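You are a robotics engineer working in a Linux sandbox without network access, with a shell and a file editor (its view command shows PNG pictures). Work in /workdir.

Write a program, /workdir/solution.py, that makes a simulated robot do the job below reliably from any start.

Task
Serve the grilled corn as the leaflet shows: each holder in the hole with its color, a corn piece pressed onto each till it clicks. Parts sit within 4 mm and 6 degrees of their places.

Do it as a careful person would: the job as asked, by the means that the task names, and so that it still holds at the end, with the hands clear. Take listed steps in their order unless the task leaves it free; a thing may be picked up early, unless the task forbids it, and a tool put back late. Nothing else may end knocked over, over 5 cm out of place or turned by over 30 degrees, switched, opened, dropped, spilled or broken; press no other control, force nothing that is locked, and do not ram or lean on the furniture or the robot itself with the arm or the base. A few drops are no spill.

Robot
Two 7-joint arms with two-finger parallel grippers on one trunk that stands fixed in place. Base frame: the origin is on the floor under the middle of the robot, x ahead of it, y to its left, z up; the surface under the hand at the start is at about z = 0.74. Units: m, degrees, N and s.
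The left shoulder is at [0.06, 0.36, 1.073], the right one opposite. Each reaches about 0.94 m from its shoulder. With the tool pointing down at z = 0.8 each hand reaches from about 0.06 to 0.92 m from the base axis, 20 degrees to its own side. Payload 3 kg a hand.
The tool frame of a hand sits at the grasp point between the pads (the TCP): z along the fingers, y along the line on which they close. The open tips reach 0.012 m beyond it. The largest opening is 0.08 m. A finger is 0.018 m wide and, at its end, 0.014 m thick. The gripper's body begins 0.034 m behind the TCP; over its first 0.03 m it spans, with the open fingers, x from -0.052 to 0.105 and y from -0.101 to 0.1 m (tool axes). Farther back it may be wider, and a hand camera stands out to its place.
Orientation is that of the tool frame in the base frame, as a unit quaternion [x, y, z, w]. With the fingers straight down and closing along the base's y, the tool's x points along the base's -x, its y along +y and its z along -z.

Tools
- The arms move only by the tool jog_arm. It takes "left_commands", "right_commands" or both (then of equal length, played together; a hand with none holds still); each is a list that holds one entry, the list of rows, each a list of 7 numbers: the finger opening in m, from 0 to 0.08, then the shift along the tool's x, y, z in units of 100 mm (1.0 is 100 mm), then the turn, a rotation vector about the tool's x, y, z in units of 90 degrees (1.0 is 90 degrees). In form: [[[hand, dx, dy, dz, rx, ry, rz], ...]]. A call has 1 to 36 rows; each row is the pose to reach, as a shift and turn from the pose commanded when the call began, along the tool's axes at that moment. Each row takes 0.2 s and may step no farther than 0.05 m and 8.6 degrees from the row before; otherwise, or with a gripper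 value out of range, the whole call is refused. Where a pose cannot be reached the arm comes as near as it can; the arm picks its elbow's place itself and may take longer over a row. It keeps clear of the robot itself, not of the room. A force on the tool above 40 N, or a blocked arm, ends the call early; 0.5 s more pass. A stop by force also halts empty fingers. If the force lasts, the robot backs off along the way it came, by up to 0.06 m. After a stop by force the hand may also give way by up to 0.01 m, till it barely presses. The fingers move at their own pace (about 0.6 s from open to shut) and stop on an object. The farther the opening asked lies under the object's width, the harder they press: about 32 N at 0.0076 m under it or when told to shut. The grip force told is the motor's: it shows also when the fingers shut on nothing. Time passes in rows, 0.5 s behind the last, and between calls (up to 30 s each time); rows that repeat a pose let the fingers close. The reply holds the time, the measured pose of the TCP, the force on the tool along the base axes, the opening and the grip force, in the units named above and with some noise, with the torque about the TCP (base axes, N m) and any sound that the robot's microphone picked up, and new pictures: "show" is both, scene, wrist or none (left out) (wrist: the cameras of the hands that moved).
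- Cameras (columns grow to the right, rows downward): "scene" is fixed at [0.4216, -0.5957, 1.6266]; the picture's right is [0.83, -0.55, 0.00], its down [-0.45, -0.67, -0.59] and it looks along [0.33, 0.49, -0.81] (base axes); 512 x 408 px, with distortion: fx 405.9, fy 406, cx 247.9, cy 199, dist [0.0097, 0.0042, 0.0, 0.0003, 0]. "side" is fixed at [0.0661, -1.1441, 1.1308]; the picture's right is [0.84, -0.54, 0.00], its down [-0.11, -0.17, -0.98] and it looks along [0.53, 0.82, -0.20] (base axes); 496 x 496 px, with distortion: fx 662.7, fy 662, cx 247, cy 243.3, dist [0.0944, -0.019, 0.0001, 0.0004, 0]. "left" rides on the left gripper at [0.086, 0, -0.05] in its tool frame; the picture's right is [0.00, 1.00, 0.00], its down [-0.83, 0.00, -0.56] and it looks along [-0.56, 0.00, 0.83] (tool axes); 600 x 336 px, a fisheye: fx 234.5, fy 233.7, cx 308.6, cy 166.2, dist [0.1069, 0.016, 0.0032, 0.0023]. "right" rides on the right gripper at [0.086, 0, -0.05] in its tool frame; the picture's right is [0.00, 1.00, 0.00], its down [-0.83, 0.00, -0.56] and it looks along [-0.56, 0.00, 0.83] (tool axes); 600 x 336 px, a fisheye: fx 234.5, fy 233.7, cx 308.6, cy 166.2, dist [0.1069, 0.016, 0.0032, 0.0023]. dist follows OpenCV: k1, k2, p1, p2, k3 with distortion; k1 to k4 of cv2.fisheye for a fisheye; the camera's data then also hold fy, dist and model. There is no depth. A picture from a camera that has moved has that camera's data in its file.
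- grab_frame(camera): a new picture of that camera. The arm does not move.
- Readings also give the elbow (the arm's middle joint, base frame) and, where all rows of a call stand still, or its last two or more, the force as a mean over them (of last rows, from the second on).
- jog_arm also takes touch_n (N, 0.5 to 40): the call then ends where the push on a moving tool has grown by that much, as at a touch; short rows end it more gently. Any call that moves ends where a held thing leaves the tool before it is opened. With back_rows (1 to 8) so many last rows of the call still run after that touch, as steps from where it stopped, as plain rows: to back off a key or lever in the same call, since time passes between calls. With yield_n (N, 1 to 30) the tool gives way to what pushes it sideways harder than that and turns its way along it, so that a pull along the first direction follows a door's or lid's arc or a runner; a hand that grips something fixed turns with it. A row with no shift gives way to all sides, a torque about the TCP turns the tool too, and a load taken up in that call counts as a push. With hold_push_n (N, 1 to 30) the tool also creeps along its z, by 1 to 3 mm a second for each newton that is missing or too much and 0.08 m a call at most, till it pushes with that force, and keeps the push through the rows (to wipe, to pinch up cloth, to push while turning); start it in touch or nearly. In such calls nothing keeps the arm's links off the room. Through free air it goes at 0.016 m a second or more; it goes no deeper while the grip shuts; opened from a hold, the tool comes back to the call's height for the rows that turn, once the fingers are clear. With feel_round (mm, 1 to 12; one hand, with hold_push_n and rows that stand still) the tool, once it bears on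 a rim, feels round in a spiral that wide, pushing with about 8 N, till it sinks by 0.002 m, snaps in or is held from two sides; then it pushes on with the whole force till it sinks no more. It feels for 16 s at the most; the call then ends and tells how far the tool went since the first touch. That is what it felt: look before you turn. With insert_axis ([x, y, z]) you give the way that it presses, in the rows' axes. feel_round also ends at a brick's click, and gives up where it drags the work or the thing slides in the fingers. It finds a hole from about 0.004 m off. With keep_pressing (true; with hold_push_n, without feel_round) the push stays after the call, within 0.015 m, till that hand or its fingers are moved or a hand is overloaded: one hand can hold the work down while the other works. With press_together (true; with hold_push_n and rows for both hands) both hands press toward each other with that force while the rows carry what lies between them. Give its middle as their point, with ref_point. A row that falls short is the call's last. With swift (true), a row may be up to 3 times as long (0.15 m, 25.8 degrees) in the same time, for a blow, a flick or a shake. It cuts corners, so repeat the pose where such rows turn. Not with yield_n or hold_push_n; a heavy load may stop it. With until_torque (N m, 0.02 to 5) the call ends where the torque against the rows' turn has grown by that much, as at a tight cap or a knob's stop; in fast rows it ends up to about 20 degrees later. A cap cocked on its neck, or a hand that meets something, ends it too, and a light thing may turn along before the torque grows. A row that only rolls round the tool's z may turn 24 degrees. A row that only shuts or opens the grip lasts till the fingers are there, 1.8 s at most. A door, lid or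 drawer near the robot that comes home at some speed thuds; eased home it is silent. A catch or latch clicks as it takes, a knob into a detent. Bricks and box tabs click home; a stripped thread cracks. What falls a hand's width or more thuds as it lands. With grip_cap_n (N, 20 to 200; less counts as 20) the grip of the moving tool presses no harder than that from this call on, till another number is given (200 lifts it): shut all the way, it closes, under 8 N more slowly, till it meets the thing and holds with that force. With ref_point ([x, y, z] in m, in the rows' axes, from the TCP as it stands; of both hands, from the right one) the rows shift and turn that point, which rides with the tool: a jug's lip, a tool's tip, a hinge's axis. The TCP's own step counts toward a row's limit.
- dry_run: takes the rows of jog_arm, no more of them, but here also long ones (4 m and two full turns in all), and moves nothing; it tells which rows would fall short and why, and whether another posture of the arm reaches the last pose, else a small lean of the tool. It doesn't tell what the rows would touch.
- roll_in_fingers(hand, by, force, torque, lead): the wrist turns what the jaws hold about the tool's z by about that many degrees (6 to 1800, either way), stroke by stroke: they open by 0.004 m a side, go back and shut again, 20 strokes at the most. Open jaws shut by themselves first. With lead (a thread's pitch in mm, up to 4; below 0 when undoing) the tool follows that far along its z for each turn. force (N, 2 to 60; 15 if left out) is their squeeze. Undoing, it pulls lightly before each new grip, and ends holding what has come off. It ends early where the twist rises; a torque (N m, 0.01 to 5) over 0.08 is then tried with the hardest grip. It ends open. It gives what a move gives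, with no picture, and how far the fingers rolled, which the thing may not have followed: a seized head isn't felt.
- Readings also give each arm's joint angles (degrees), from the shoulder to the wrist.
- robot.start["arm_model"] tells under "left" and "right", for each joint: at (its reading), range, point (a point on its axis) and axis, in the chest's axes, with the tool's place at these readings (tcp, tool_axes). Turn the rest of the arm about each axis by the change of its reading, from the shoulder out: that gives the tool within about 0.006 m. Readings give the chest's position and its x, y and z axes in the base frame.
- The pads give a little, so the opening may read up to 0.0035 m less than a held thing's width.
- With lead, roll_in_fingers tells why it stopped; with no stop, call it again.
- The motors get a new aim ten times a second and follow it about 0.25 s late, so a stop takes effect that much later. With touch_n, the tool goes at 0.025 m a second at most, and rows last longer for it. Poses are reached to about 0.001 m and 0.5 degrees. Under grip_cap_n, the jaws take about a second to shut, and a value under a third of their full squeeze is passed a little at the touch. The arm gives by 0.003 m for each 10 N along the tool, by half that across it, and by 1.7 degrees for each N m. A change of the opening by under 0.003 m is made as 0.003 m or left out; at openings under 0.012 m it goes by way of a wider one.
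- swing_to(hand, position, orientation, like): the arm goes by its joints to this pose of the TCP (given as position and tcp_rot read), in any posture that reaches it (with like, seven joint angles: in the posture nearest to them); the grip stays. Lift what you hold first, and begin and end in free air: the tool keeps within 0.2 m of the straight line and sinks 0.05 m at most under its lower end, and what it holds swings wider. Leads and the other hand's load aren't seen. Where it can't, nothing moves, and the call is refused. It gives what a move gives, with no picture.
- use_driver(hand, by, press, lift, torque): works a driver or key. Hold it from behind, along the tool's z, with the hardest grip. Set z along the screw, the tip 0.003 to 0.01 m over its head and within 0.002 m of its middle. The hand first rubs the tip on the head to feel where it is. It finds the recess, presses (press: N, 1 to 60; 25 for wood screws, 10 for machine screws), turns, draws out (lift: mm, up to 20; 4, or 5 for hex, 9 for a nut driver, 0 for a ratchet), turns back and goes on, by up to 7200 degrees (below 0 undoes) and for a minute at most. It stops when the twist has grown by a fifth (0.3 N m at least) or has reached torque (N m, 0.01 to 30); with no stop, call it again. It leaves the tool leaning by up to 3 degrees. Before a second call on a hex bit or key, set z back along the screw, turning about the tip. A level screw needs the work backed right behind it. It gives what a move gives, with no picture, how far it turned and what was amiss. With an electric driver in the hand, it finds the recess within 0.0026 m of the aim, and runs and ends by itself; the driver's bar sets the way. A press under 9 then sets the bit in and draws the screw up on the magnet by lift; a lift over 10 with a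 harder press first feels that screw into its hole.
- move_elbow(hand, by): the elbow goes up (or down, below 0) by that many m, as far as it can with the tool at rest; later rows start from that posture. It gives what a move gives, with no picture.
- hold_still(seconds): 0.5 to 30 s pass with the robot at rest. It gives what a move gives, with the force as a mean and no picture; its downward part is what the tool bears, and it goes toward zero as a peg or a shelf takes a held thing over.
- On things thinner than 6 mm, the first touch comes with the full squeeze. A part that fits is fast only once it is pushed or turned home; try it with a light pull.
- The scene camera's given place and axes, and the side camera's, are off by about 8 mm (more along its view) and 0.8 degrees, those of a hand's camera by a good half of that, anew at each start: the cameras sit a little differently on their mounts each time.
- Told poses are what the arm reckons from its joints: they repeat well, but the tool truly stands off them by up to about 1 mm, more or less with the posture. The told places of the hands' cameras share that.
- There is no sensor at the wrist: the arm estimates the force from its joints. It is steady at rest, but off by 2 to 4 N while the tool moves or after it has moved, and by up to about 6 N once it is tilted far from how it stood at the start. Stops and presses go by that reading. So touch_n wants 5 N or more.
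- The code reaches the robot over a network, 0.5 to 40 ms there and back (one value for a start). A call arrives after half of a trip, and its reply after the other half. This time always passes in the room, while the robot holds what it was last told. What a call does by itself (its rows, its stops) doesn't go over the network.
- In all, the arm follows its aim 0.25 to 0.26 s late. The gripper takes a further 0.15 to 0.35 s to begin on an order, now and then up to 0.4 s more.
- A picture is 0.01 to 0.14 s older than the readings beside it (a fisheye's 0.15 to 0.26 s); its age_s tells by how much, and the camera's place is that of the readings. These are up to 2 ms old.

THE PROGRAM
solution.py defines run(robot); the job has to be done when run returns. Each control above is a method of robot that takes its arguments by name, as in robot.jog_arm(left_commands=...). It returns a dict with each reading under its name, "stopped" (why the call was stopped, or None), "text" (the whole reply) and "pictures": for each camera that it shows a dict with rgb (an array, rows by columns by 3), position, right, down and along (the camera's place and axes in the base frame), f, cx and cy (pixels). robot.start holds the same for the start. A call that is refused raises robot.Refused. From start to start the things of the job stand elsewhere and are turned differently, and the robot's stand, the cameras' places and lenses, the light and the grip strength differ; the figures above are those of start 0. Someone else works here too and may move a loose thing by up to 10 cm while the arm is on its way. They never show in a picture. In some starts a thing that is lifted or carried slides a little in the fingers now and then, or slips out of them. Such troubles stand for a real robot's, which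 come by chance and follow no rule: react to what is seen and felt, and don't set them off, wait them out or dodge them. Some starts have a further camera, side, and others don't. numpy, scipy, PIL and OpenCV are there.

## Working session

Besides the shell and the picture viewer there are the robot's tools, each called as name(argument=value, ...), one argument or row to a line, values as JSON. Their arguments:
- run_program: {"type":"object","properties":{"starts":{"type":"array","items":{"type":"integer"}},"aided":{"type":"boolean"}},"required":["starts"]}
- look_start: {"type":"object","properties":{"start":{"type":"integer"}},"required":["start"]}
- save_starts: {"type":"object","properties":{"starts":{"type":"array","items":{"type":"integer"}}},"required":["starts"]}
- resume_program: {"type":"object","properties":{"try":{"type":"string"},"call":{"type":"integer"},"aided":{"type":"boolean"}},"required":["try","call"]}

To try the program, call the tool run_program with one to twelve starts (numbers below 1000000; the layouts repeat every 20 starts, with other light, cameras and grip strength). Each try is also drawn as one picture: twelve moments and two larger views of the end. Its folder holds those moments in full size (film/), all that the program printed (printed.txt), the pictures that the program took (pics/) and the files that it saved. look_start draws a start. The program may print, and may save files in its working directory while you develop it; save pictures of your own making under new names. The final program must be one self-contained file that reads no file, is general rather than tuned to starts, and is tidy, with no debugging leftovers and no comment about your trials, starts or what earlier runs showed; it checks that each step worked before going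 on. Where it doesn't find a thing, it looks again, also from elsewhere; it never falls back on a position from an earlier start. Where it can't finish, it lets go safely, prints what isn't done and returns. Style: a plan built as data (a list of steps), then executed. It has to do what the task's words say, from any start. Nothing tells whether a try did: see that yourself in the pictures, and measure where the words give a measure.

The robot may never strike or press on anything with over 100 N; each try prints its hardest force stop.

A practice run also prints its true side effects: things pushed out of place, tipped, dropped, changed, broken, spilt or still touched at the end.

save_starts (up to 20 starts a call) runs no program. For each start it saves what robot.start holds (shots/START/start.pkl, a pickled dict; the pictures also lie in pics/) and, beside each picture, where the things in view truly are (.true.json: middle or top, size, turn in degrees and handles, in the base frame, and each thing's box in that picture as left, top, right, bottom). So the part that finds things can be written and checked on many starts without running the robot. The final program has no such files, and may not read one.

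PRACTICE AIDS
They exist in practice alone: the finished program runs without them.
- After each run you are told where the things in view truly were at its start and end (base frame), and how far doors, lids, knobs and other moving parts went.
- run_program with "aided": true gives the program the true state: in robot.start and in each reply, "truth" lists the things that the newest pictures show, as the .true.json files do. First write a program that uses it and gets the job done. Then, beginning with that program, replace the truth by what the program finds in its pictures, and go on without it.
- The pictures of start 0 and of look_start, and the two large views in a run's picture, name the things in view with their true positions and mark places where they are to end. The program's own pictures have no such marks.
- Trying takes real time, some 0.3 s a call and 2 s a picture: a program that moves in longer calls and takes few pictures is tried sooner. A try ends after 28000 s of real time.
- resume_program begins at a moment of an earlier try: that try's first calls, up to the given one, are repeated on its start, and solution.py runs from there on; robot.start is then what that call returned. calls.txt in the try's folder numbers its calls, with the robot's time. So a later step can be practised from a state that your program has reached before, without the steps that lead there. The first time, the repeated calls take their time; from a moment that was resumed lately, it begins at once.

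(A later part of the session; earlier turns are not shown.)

View /workdir/view/sc0.png

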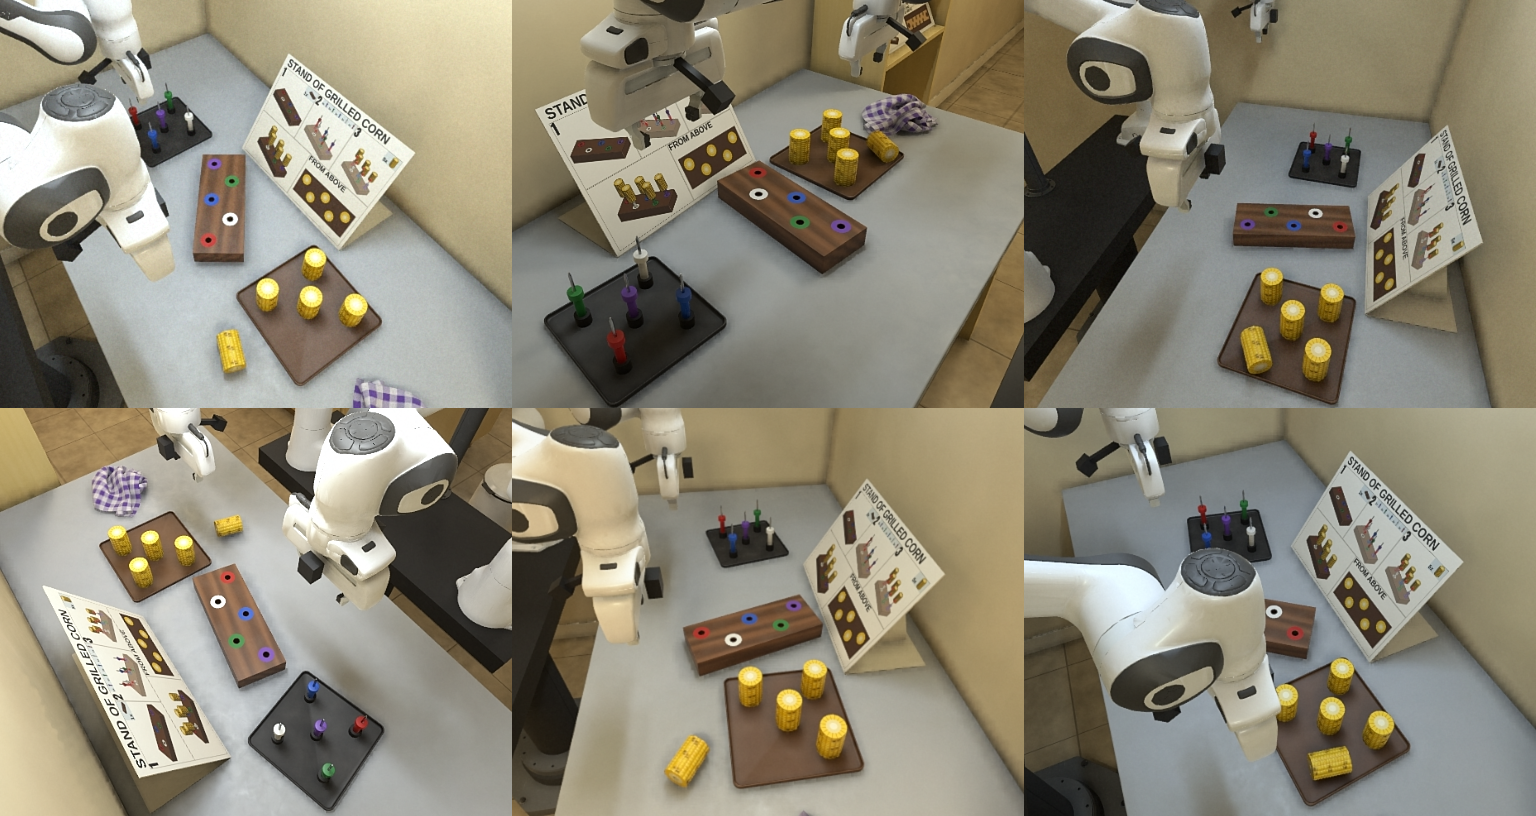

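View /workdir/view/sc6.png

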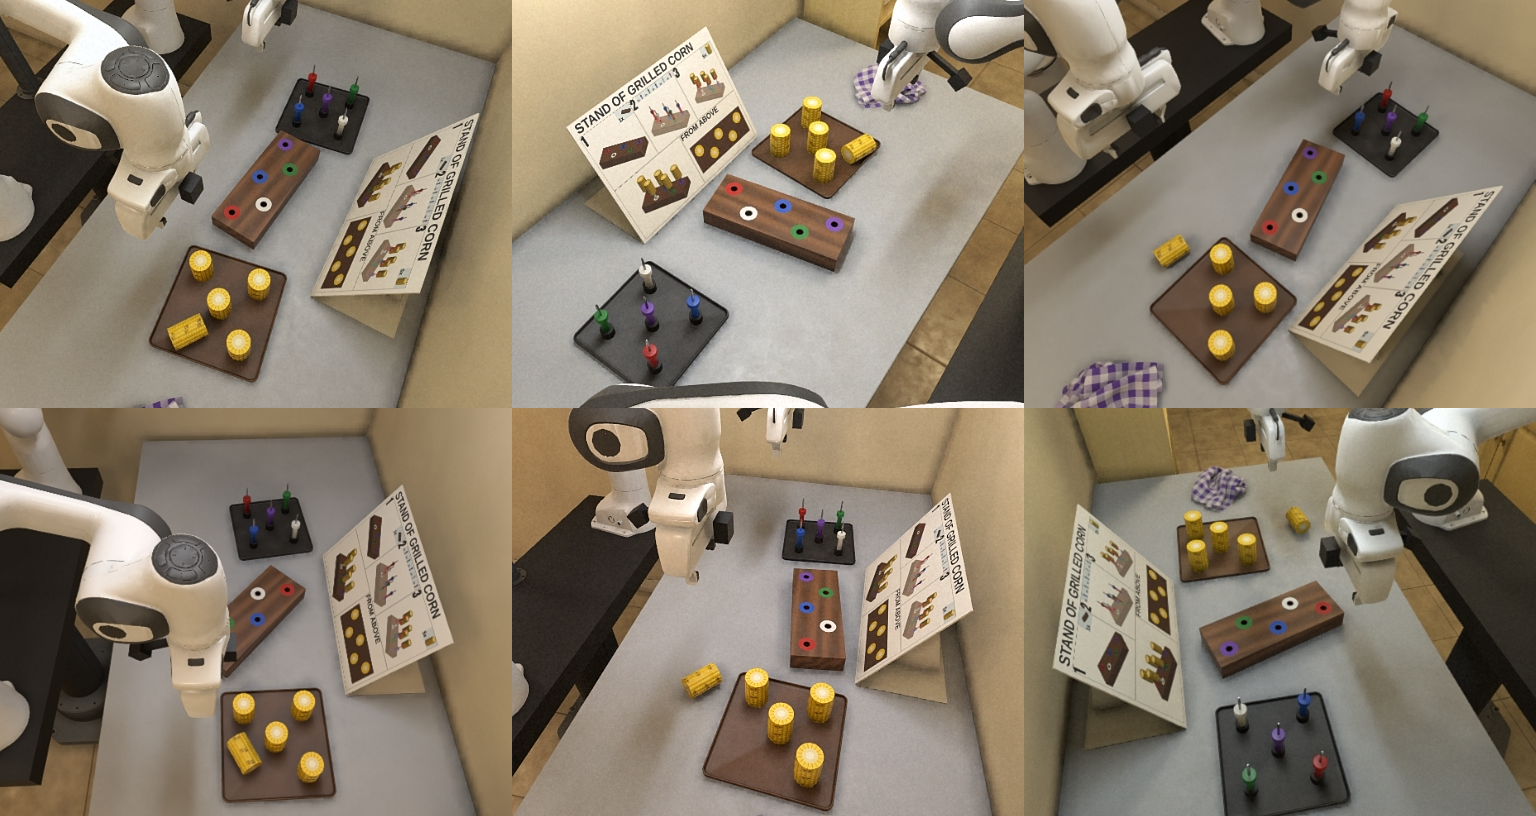

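View /workdir/view/sc12.png

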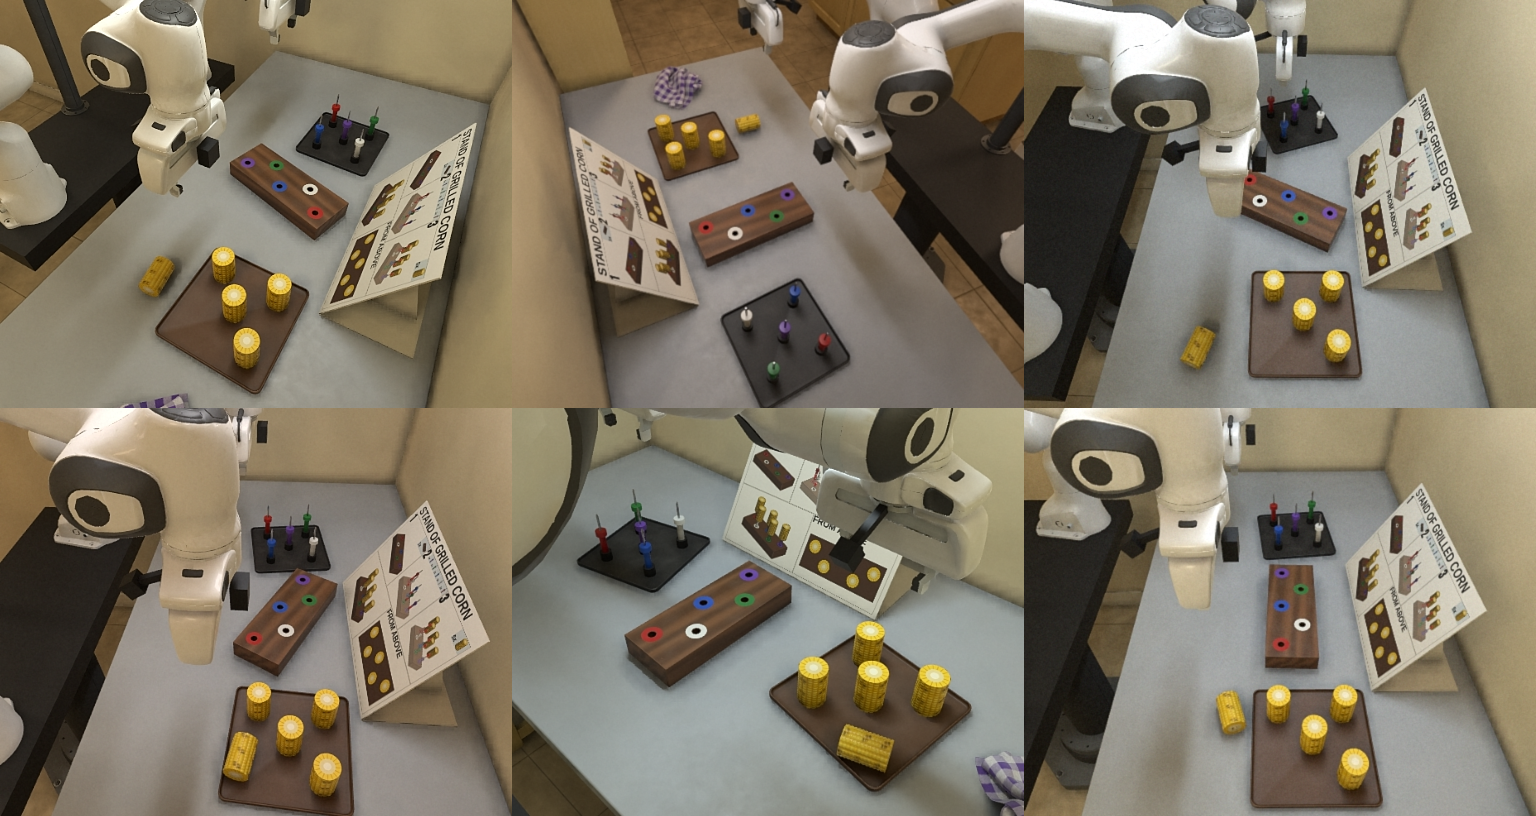

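```bash
cd /workdir; python3 -c "
import cv2,numpy as np
ims=[cv2.imread(f'shots/{s}/pics/000_side.png') for s in (0,1,3,7,11,16)]
cv2.imwrite('view/a.png',np.vstack([np.hstack(ims[:3]),np.hstack(ims[3:])]))
"
```

```text
(no output)
```

View /workdir/view/a.png

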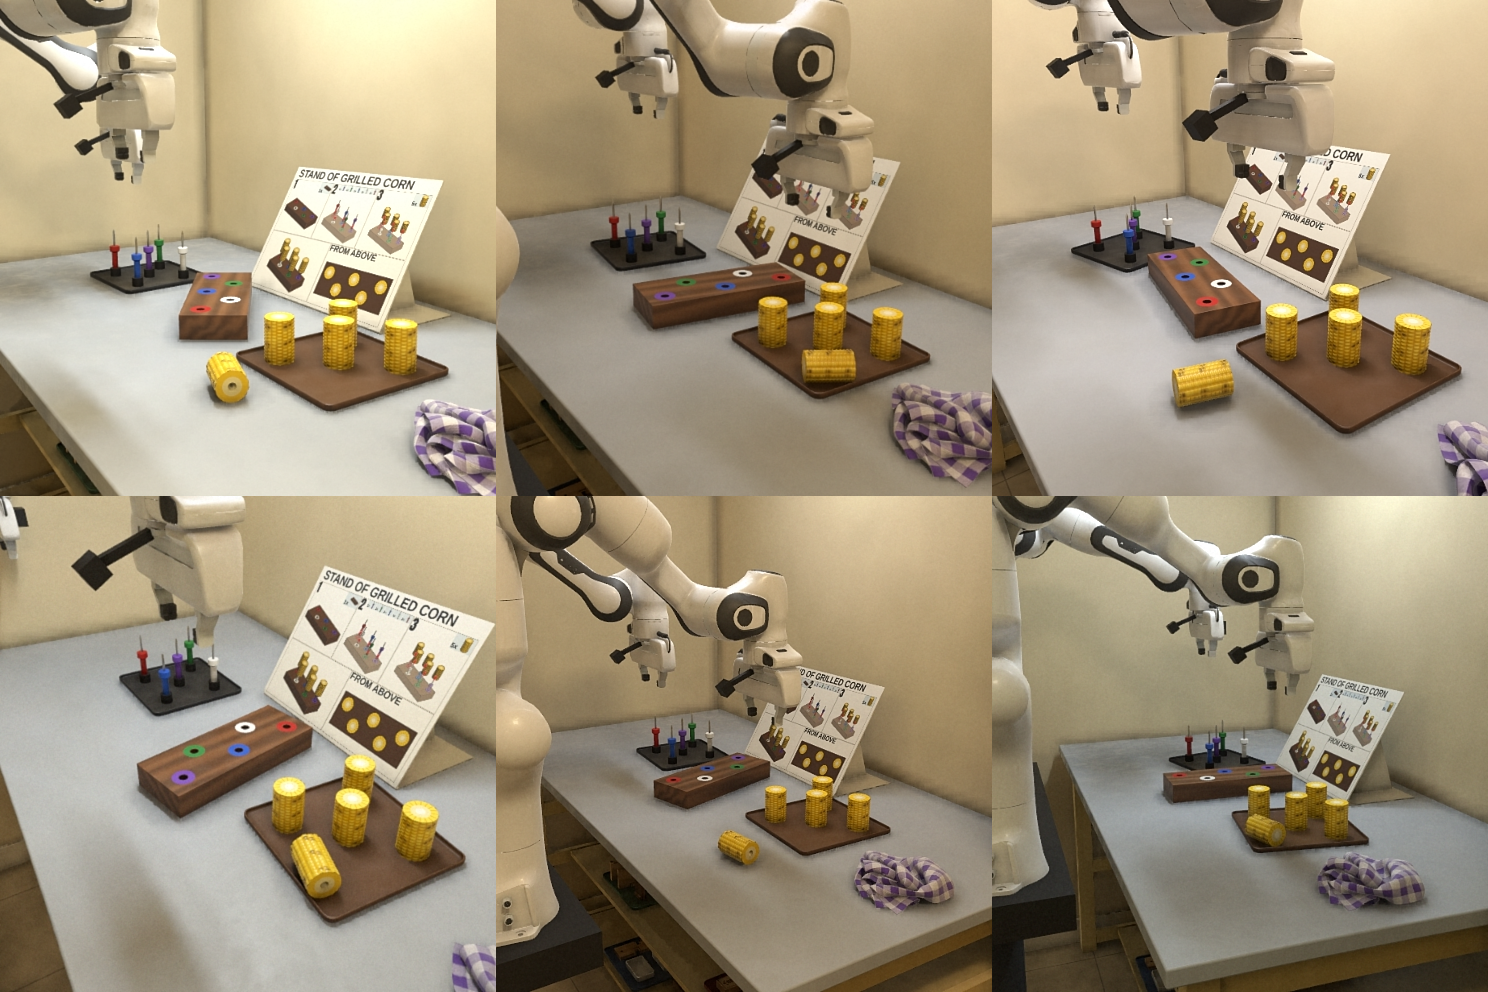

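look_start(
  start=1,
)

```text
time: 0.0
left_position: [0.6371, 0.2807, 1.085]
left_tcp_rot: [-0.001, 1.0, 0.0, 0.0]
left_wrist_force: [0.0, 0.0, 0.0]
left_torque: [0.0, 0.0, 0.0]
left_width: 0.08
left_grasp_force: 0.1
left_joint angles: [5.3, 5.4, 2.6, 109.6, -0.3, 64.9, 8.1]
left_elbow: [0.1709, 0.346, 1.3802]
right_position: [0.6214, -0.2589, 0.9988]
right_tcp_rot: [-0.001, 1.0, 0.0, 0.0]
right_wrist_force: [0.0, 0.0, 0.0]
right_torque: [0.0, 0.0, 0.0]
right_width: 0.08
right_grasp_force: 0.1
right_joint angles: [5.4, 8.3, 4.9, 119.2, -0.9, 52.5, 10.7]
right_elbow: [0.186, -0.3411, 1.374]
chest position: [0.0001, -0.0002, 1.073]
chest axes: [[1.0, 0.0004, 0.0], [-0.0004, 1.0, 0.0], [0.0, 0.0, 1.0]]
pictures: runs/002_start1/pics/000_scene.png, runs/002_start1/pics/000_right.png, runs/002_start1/pics/000_left.png, runs/002_start1/pics/000_side.png
```

```bash
cd /workdir; cat > dev/base.py <<'E'
import numpy as np, cv2, pickle, time
from scipy.spatial.transform import Rotation as Rot
DOWN=np.diag([-1.,1,-1])
def rz(d): return Rot.from_euler('z',d,degrees=True).as_matrix()
def ry(d): return Rot.from_euler('y',d,degrees=True).as_matrix()
def rx(d): return Rot.from_euler('x',d,degrees=True).as_matrix()
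def tool(yaw=0,pitch=0): return rz(yaw)@DOWN@ry(pitch)   # pitch>0: fingers lean to the camera side
class Arm:
    def __init__(s,robot,side):
        s.r=robot; s.side=side; s.take(robot.start); s.grip=round(s.width,3)
    def take(s,d):
        s.last=d; k=s.side
        if k+'_position' in d:
            s.p=np.array(d[k+'_position']); s.R=Rot.from_quat(d[k+'_tcp_rot']).as_matrix(); s.width=d[k+'_width']
            s.F=np.array(d[k+'_wrist_force']); s.q=d[k+'_joint angles']
        return d
    def rows(s,p,R,step=0.04,ang=7.5,n=1):
        dp=s.R.T@(np.array(p)-s.p); rv=Rot.from_matrix(s.R.T@R).as_rotvec(degrees=True)
        n=max(n,int(np.ceil(max(np.linalg.norm(dp)/step,np.linalg.norm(rv)/ang))))
        return [[s.grip,*(dp*10*i/n),*(rv/90*i/n)] for i in range(1,n+1)]
    def jog(s,rows,**k):
        return s.take(s.r.jog_arm(**{s.side+'_commands':[[list(map(float,r)) for r in rows]]},**k))
    def go(s,p,R=None,grip=None,step=0.04,ang=7.5,n=1,hold=0,**k):
        if grip is not None: s.grip=grip
        if R is None: R=s.R
        rows=s.rows(p,R,step,ang,n); rows+= [rows[-1]]*hold
        while len(rows)>36:
            s.jog(rows[:30]); rows=s.rows(p,R,step,ang)
        d=s.jog(rows,**k)
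        s.err=(np.array(p)-s.p, Rot.from_matrix(R@s.R.T).as_rotvec(degrees=True))
        return d
    def fine(s,p,R,**k):
        s.go(p,R,**k); return s.go(p,R)
    def fingers(s,w,**k):
        s.grip=w; return s.jog([[w,0,0,0,0,0,0]]*2,**k)
    def pic(s):
        d=s.r.grab_frame(camera=s.side); return d
    def say(s,t=''):
        d=s.last
        print(t,'t',d['time'],'p',s.p,'err',np.round(s.err[0]*1000,1),np.round(s.err[1],2),'F',s.F,'w',s.width,d[s.side+'_grasp_force'],'q',s.q,'stop',d['stopped'])
E
cat dev/base.py > solution.py; cat >> solution.py <<'E'
def run(robot):
    L=Arm(robot,'left'); Rr=Arm(robot,'right')
    print(robot.start.get('truth'))
    d=L.go([0.66,0.05,0.99],tool(0,-30)); print(d['text']); print(d.keys()); L.say()
    d=L.pic(); print(d['text']); print(d.keys())
    L.go([0.72,0.0,0.97],tool(0,-30)); L.say(); L.pic()
    L.go([0.72,0.0,0.97],tool(0,-30)); L.say()
    L.go([0.60,0.25,0.97],tool(0,0)); L.say(); L.pic()
    L.go([0.60,0.235,0.88],tool(0,0)); L.say(); L.pic()
    L.go([0.60,0.235,0.83],tool(0,-40)); L.say(); L.pic()
    L.go([0.65,0.235,0.95],tool(0,0)); L.say()
    L.go([0.654,0.236,0.88],tool(0,0)); L.say(); L.pic()
    L.go([0.654,0.236,0.88],tool(0,0),grip=0.03,hold=3); L.say(); L.pic()
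    L.go([0.65,0.3,1.0],tool(0,0),grip=0.08); L.say()
    Rr.go([0.66,-0.08,0.92],tool(0,0)); Rr.say(); Rr.pic()
    Rr.go([0.66,-0.12,0.84],tool(0,0)); Rr.say(); Rr.pic()
    Rr.go([0.66,-0.12,0.92],tool(0,0)); Rr.say()
    Rr.go([0.68,-0.38,0.92],tool(0,0)); Rr.say(); Rr.pic()
    Rr.go([0.652,-0.324,0.85],tool(0,0)); Rr.say(); Rr.pic()
    Rr.go([0.523,-0.376,0.85],tool(70,0)); Rr.say(); Rr.pic()
    Rr.go([0.51,-0.41,0.82],tool(70,-30)); Rr.say(); d=Rr.pic()
    print(d.get('truth'))
    print(robot.dry_run(right_commands=[[[0.08,0,0,0,0,0,1.],[0.08,0,0,0,0,0,2.],[0.08,5,0,0,0,0,2.]]]))
E
```

```text
(no output)
```

run_program(
  starts=[0],
  aided=true,
)

```text
start 0: the program ran to its end; ended at 28 s after 31 calls; force stops 0; side effects: none; picture: runs/003_start0/film.png
truly, at the start (base frame, m): corn stand middle [0.703, -0.05, 0.763], turned 55.0 degrees; red corn holder middle [0.649, 0.356, 0.801], turned -88.0 degrees; white corn holder middle [0.774, 0.241, 0.801], turned -88.0 degrees; blue corn holder middle [0.654, 0.236, 0.801], turned -88.0 degrees; green corn holder middle [0.768, 0.361, 0.801], turned -88.0 degrees; purple corn holder middle [0.711, 0.298, 0.801], turned -88.0 degrees; grilled corn piece middle [0.784, -0.324, 0.78], turned 90.0 degrees; grilled corn piece middle [0.784, -0.456, 0.78], turned 90.0 degrees; grilled corn piece middle [0.718, -0.39, 0.78], turned 90.0 degrees; grilled corn piece middle [0.652, -0.324, 0.78], turned 90.0 degrees; grilled corn piece middle [0.523, -0.376, 0.764], turned 70.0 degrees; black prep tray middle [0.711, 0.298, 0.752], turned -88.0 degrees
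truly, at the end (base frame, m): corn stand middle [0.703, -0.05, 0.763], turned 55.0 degrees; red corn holder middle [0.649, 0.356, 0.801], turned -88.0 degrees; white corn holder middle [0.774, 0.241, 0.801], turned -88.0 degrees; blue corn holder middle [0.654, 0.236, 0.801], turned -88.0 degrees; green corn holder middle [0.768, 0.361, 0.801], turned -88.0 degrees; purple corn holder middle [0.711, 0.298, 0.801], turned -88.0 degrees; grilled corn piece middle [0.784, -0.324, 0.78], turned 90.0 degrees; grilled corn piece middle [0.784, -0.456, 0.78], turned 90.0 degrees; grilled corn piece middle [0.718, -0.39, 0.78], turned 90.0 degrees; grilled corn piece middle [0.652, -0.324, 0.78], turned 90.0 degrees; grilled corn piece middle [0.523, -0.376, 0.764], turned 70.0 degrees; brown prep tray middle [0.718, -0.39, 0.745], turned -90.0 degrees; black prep tray middle [0.711, 0.298, 0.752], turned -88.0 degrees; napkin middle [0.676, -0.684, 0.757], its own corners [[0.654, -0.685, 0.74], [0.609, -0.757, 0.741], [0.703, -0.686, 0.741], [0.711, -0.56, 0.743]], 23% lying open
, 0.743]], 'top_z': 0.794, 'own_corners': [[0.654, -0.685, 0.74], [0.609, -0.757, 0.741], [0.703, -0.686, 0.741], [0.711, -0.56, 0.743]], 'lies_open': 0.23}]
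{'stopped': None, 'text': 'every row is in reach', 'every row is in reach': '', 'truth': [{'name': 'corn stand', 'centre': [0.703, -0.05, 0.763], 'size': [0.31, 0.12, 0.047], 'yaw': 55.0, 'tilt': 0, 'foot_top_z': [0.74, 0.787]}, {'name': 'red corn holder', 'centre': [0.649, 0.356, 0.801], 'size': [0.024, 0.024, 0.114], 'yaw': -88.0, 'tilt': 0, 'foot_top_z': [0.744, 0.858]}, {'name': 'white corn holder', 'centre': [0.774, 0.241, 0.801], 'size': [0.024, 0.024, 0.114], 'yaw': -88.0, 'tilt': 0, 'foot_top_z': [0.744, 0.858]}, {'name': 'blue corn holder', 'centre': [0.654, 0.236, 0.801], 'size': [0.024, 0.024, 0.114], 'yaw': -88.0, 'tilt': 0, 'foot_top_z': [0.744, 0.858]}, {'name': 'green corn holder', 'centre': [0.768, 0.361, 0.801], 'size': [0.024, 0.024, 0.114], 'yaw': -88.0, 'tilt': 0, 'foot_top_z': [0.744, 0.858]}, {'name': 'purple corn holder', 'centre': [0.711, 0.298, 0.801], 'size': [0.024, 0.024, 0.114], 'yaw': -88.0, 'tilt': 0, 'foot_top_z': [0.744, 0.858]}, {'name': 'grilled corn piece', 'centre': [0.784, -0.324, 0.78], 'size': [0.048, 0.048, 0.072], 'yaw': 90.0, 'tilt': 0, 'foot_top_z': [0.744, 0.816]}, {'name': 'grilled corn piece', 'centre': [0.784, -0.456, 0.78], 'size': [0.048, 0.048, 0.072], 'yaw': 90.0, 'tilt': 0, 'foot_top_z': [0.744, 0.816]}, {'name': 'grilled corn piece', 'centre': [0.718, -0.39, 0.78], 'size': [0.048, 0.048, 0.072], 'yaw': 90.0, 'tilt': 0, 'foot_top_z': [0.744, 0.816]}, {'name': 'grilled corn piece', 'centre': [0.652, -0.324, 0.78], 'size': [0.048, 0.048, 0.072], 'yaw': 90.0, 'tilt': 0, 'foot_top_z': [0.744, 0.816]}, {'name': 'grilled corn piece', 'centre': [0.523, -0.376, 0.764], 'size': [0.048, 0.048, 0.072], 'yaw': 70.0, 'tilt': 90, 'foot_top_z': [0.74, 0.788]}, {'name': 'brown prep tray', 'centre': [0.718, -0.39, 0.745], 'size': [0.24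, 0.24, 0.011], 'yaw': -90.0, 'tilt': 0, 'foot_top_z': [0.74, 0.751]}, {'name': 'black prep tray', 'centre': [0.711, 0.298, 0.752], 'size': [0.22, 0.22, 0.024], 'yaw': -88.0, 'tilt': 0, 'foot_top_z': [0.74, 0.764]}, {'name': 'napkin', 'centre': [0.676, -0.684, 0.757], 'corners': [[0.595, -0.685, 0.741], [0.697, -0.771, 0.745], [0.786, -0.657, 0.747], [0.711, -0.56, 0.743]], 'top_z': 0.794, 'own_corners': [[0.654, -0.685, 0.74], [0.609, -0.757, 0.741], [0.703, -0.686, 0.741], [0.711, -0.56, 0.743]], 'lies_open': 0.23}], 'pictures': {}}
```

```bash
cd /workdir; ls runs/003_start0 runs/003_start0/pics runs/003_start0/film; cut -c1-330 runs/003_start0/printed.txt; cat runs/003_start0/calls.txt | cut -c1-200 | head; cat > dev/mont.py <<'E'
import sys,cv2,numpy as np
def mont(ims,out,cols=2,scale=1):
    ims=[cv2.imread(i) if isinstance(i,str) else i for i in ims]
    ims=[cv2.resize(i,None,fx=scale,fy=scale,interpolation=cv2.INTER_CUBIC) for i in ims]
    h=max(i.shape[0] for i in ims); w=max(i.shape[1] for i in ims)
    rows=-(-len(ims)//cols); M=np.zeros((rows*h,cols*w,3),np.uint8)
    for k,i in enumerate(ims): M[k//cols*h:k//cols*h+i.shape[0],k%cols*w:k%cols*w+i.shape[1]]=i
    cv2.imwrite(out,M)
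if __name__=='__main__':
    mont(sys.argv[3:],'/workdir/view/a.png',int(sys.argv[1]),float(sys.argv[2]))
E
python3 dev/mont.py 2 1.4 $(ls runs/003_start0/pics/*left.png | tail -n +2 | head -7)
```

```text
runs/003_start0:
calls.txt
film
film.png
pics
printed.txt
solution.py

runs/003_start0/film:
00_0s.png
01_0s.png
02_6s.png
03_6s.png
04_11s.png
05_11s.png
06_17s.png
07_17s.png
08_24s.png
09_24s.png
10_28s.png
11_28s.png

runs/003_start0/pics:
000_left.json
000_left.png
000_right.json
000_right.png
000_scene.json
000_scene.png
000_side.json
000_side.png
002_left.json
002_left.png
004_left.json
004_left.png
008_left.json
008_left.png
010_left.json
010_left.png
012_left.json
012_left.png
016_left.json
016_left.png
018_left.json
018_left.png
022_right.json
022_right.png
024_right.json
024_right.png
027_right.json
027_right.png
030_right.json
030_right.png
032_right.json
032_right.png
034_right.json
034_right.png
[{'name': 'corn stand', 'centre': [0.703, -0.05, 0.763], 'size': [0.31, 0.12, 0.047], 'yaw': 55.0, 'tilt': 0, 'foot_top_z': [0.74, 0.787]}, {'name': 'red corn holder', 'centre': [0.649, 0.356, 0.801], 'size': [0.024, 0.024, 0.114], 'yaw': -88.0, 'tilt': 0, 'foot_top_z': [0.744, 0.858]}, {'name': 'white corn holder', 'centre': [0
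time: 1.8
left_position: [0.6596, 0.05, 0.9895]
left_tcp_rot: [0.001, 0.966, 0.002, 0.258]
left_wrist_force: [-1.7, -0.9, -0.8]
left_torque: [0.11, -0.24, 0.05]
left_width: 0.0799
left_grasp_force: 0.1
left_joint angles: [27.2, 18.1, 0.3, 115.0, -35.3, 24.0, 57.0]
left_elbow: [0.217, 0.279, 1.348]
right_position: [0.4591, -0.2305, 1.0767]
right_tcp_rot: [0.0, 1.0, 0.0, 0.0]
right_wrist_force: [0.7, 0.0, -0.1]
right_torque: [-0.02, 0.08, 0.0]
right_width: 0.0799
right_grasp_force: 0.3
right_joint angles: [10.5, -22.7, 6.9, 141.3, 3.0, 61.2, 15.4]
right_elbow: [0.013, -0.3589, 1.396]
left joints allow a turn about the tool's z of: [280.0, -120.0]
chest position: [-0.0001, 0.0001, 1.0728]
chest axes: [[1.0, 0.0, 0.0], [0.0, 1.0, -0.0002], [0.0, 0.0002, 1.0]]
dict_keys(['stopped', 'text', 'time', 'left_position', 'left_tcp_rot', 'left_wrist_force', 'left_torque', 'left_width', 'left_grasp_force', 'left_joint angles', 'left_elbow', 'right_position', 'right_tcp_rot', 'right_wrist_force', 'right_torque', 'right_width', 'right_grasp_force', 'right_joint angles', 'right_elbow', "left join
 t 1.8 p [0.6596 0.05   0.9895] err [0.4 0.  0.5] [-0.25 -0.09  0.05] F [-1.7 -0.9 -0.8] w 0.0799 0.1 q [27.2, 18.1, 0.3, 115.0, -35.3, 24.0, 57.0] stop None
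taken
dict_keys(['stopped', 'text', 'taken', 'truth', 'pictures'])
 t 3.0 p [ 7.205e-01 -5.000e-04  9.713e-01] err [-0.5  0.5 -1.3] [0.08 0.13 0.14] F [-0.7  0.4 -0.1] w 0.0799 0.1 q [28.1, 31.7, 1.5, 96.7, -32.4, 28.5, 54.7] stop None
 t 3.7 p [7.196e-01 3.000e-04 9.694e-01] err [ 0.4 -0.3  0.6] [0.19 0.27 0.17] F [-0.7  0.2  0.3] w 0.0799 0.0 q [28.2, 31.6, 1.3, 97.2, -32.7, 28.0, 55.0] stop None
 t 5.6 p [0.5991 0.2483 0.9711] err [ 0.9  1.7 -1.1] [ 0.23 -0.11 -0.11] F [-0.3 -0.6 -0.1] w 0.0799 0.1 q [2.5, 7.6, 9.2, 124.7, -1.3, 47.8, 12.7] stop None
 t 6.8 p [0.5998 0.2363 0.8798] err [ 0.2 -1.3  0.2] [ 0.   -0.34 -0.23] F [-0.9 -0.2  1.8] w 0.0799 0.0 q [4.1, 17.8, 8.7, 126.3, -4.3, 36.4, 16.0] stop None
 t 8.5 p [0.6001 0.2348 0.8311] err [-0.1  0.2 -1.1] [-0.19 -0.23  0.18] F [-2.3  0.6 -0.2] w 0.0799 0.1 q [57.4, 39.1, -45.3, 142.6, -17.5, -31.2, 46.2] stop None
 t 10.5 p [0.649  0.2348 0.9495] err [1.  0.2 0.5] [0.23 0.34 0.  ] F [-1.3 -0.8 -0.7] w 0.0799 0.0 q [0.1, 17.5, 12.4, 114.7, -4.8, 47.9, 15.2] stop None
 t 11.4 p [0.6539 0.2372 0.8796] err [ 0.1 -1.2  0.4] [-0.11  0.   -0.11] F [-0.8 -0.8  2.7] w 0.0799 0.0 q [1.1, 25.2, 10.9, 114.8, -7.2, 40.7, 16.6] stop None
 t 13.3 p [0.6541 0.2359 0.8805] err [-0.1  0.1 -0.5] [-0.11  0.   -0.11] F [-0.8 -0.3  1. ] w 0.0299 0.1 q [1.2, 25.1, 10.9, 114.7, -7.3, 40.9, 16.7] stop None
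 t 14.6 p [0.6496 0.3001 0.9994] err [ 0.4 -0.1  0.6] [0.   0.34 0.11] F [-3.  -0.2  0.3] w 0.0799 0.1 q [-4.2, 11.9, 10.5, 114.4, -2.8, 53.7, 7.6] stop None
 t 17.5 p [ 0.66   -0.0813  0.9212] err [ 0.   1.3 -1.2] [0. 0. 0.] F [ 0.7 -0.3  0.3] w 0.0799 0.1 q [15.8, 29.4, 10.3, 100.6, -6.5, 50.6, 28.9] stop None
 t 19.4 p [ 0.6599 -0.1184  0.8396] err [ 0.1 -1.6  0.4] [0. 0. 0.] F [ 0.8  1.  -0.3] w 0.0799 0.0 q [13.9, 35.0, 8.6, 105.0, -7.6, 40.5, 26.7] stop None
 t 20.5 p [ 0.6604 -0.1201  0.9193] err [-0.4  0.1  0.7] [0. 0. 0.] F [1.2 0.3 0.3] w 0.0799 0.1 q [13.1, 27.0, 9.6, 104.7, -5.8, 48.8, 25.4] stop None
 t 22.4 p [ 0.6798 -0.3792  0.9206] err [ 0.2 -0.8 -0.6] [-0.11  0.   -0.23] F [0.  0.2 0.2] w 0.0799 0.0 q [-5.3, 22.6, 3.7, 111.1, -1.8, 46.3, -0.8] stop None
 t 23.6 p [ 0.6523 -0.3247  0.849 ] err [-0.3  0.7  1. ] [0.11 0.   0.  ] F [ 0.5 -0.2 -0.3] w 0.0799 0.0 q [-0.8, 26.4, 4.2, 118.0, -3.4, 35.7, 5.8] stop None
 t 26.1 p [ 0.5219 -0.3754  0.8505] err [ 1.1 -0.6 -0.5] [0.03 0.16 0.36] F [1.4 0.8 0.9] w 0.0799 0.0 q [-18.7, 10.4, 15.8, 144.9, -6.8, 25.1, -66.7] stop None
 t 27.6 p [ 0.5108 -0.4106  0.8204] err [-0.8  0.6 -0.4] [ 0.16  0.02 -0.35] F [ 0.  -1.3  1.2] w 0.0799 0.0 q [-51.1, 19.3, 39.0, 144.2, 47.0, 24.6, -128.3] stop None
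[{'name': 'corn stand', 'centre': [0.703, -0.05, 0.763], 'size': [0.31, 0.12, 0.047], 'yaw': 55.0, 'tilt': 0, 'foot_top_z': [0.74, 0.787]}, {'name': 'red corn holder', 'centre': [0.649, 0.356, 0.801], 'size': [0.024, 0.024, 0.114], 'yaw': -88.0, 'tilt': 0, 'foot_top_z': [0.744, 0.858]}, {'name': 'white corn holder', 'centre': [0
{'stopped': None, 'text': 'every row is in reach', 'every row is in reach': '', 'truth': [{'name': 'corn stand', 'centre': [0.703, -0.05, 0.763], 'size': [0.31, 0.12, 0.047], 'yaw': 55.0, 'tilt': 0, 'foot_top_z': [0.74, 0.787]}, {'name': 'red corn holder', 'centre': [0.649, 0.356, 0.801], 'size': [0.024, 0.024, 0.114], 'yaw': -8
1 1.8 s jog_arm
2 1.8 s grab_frame
3 3.0 s jog_arm
4 3.0 s grab_frame
5 3.7 s jog_arm
6 5.6 s jog_arm
7 5.7 s grab_frame
8 6.8 s jog_arm
9 6.8 s grab_frame
10 8.5 s jog_arm
```

View /workdir/view/a.png

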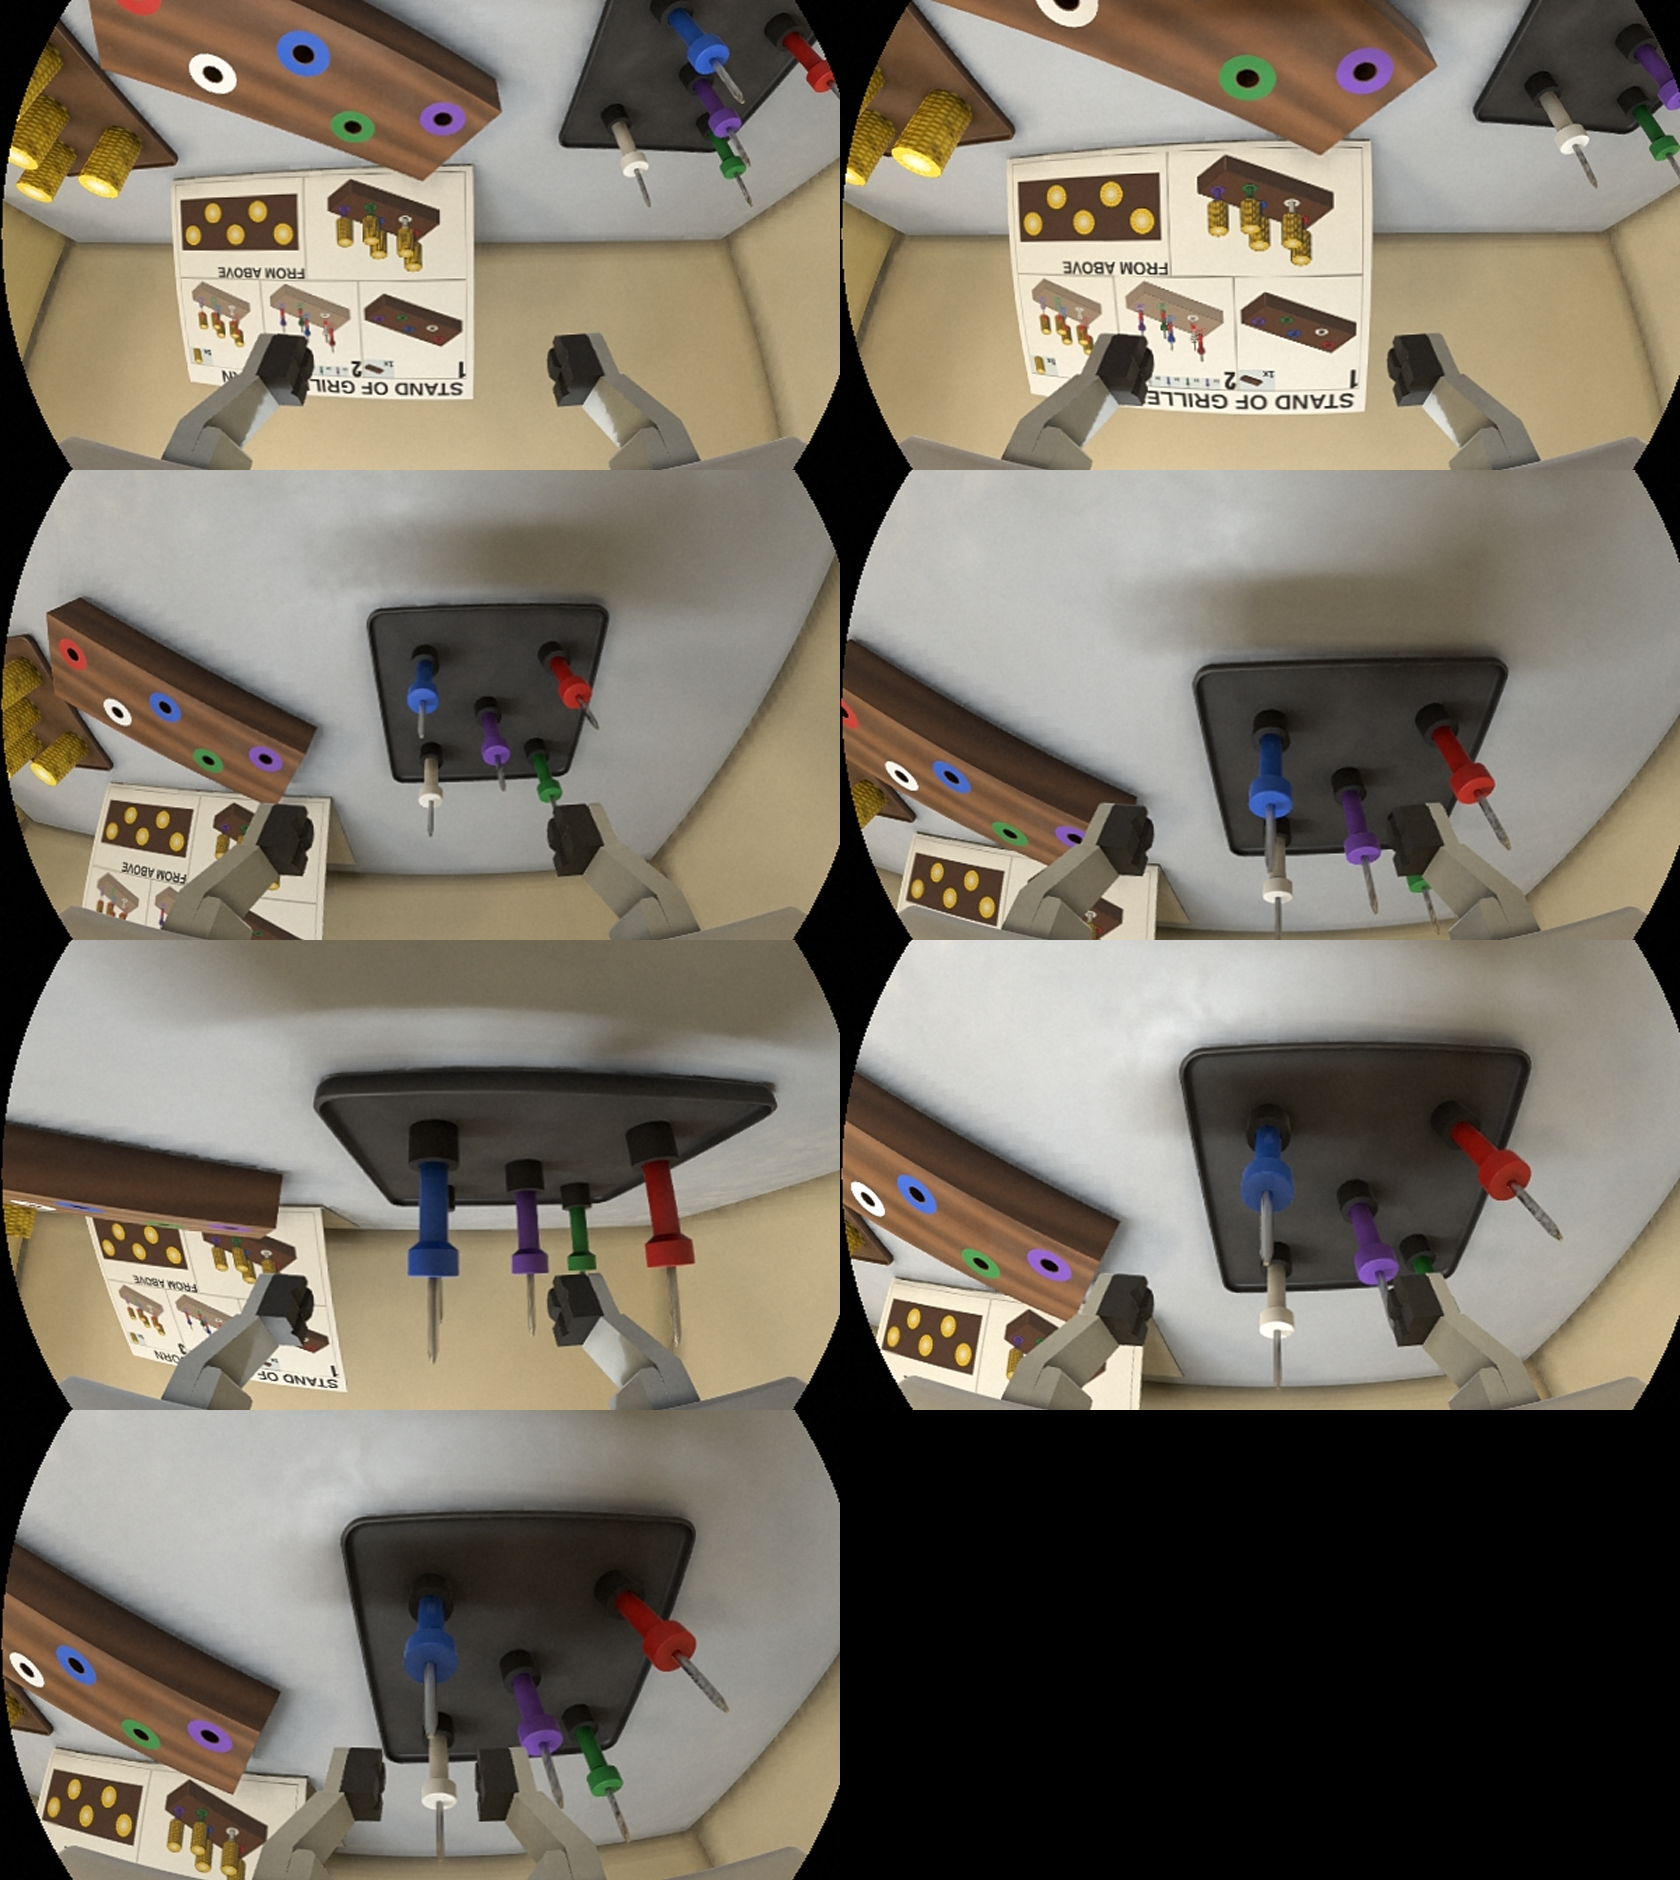

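```bash
cd /workdir; python3 dev/mont.py 2 1.4 $(ls runs/003_start0/pics/*right.png | tail -n +2 | head -7)
```

```text
(no output)
```

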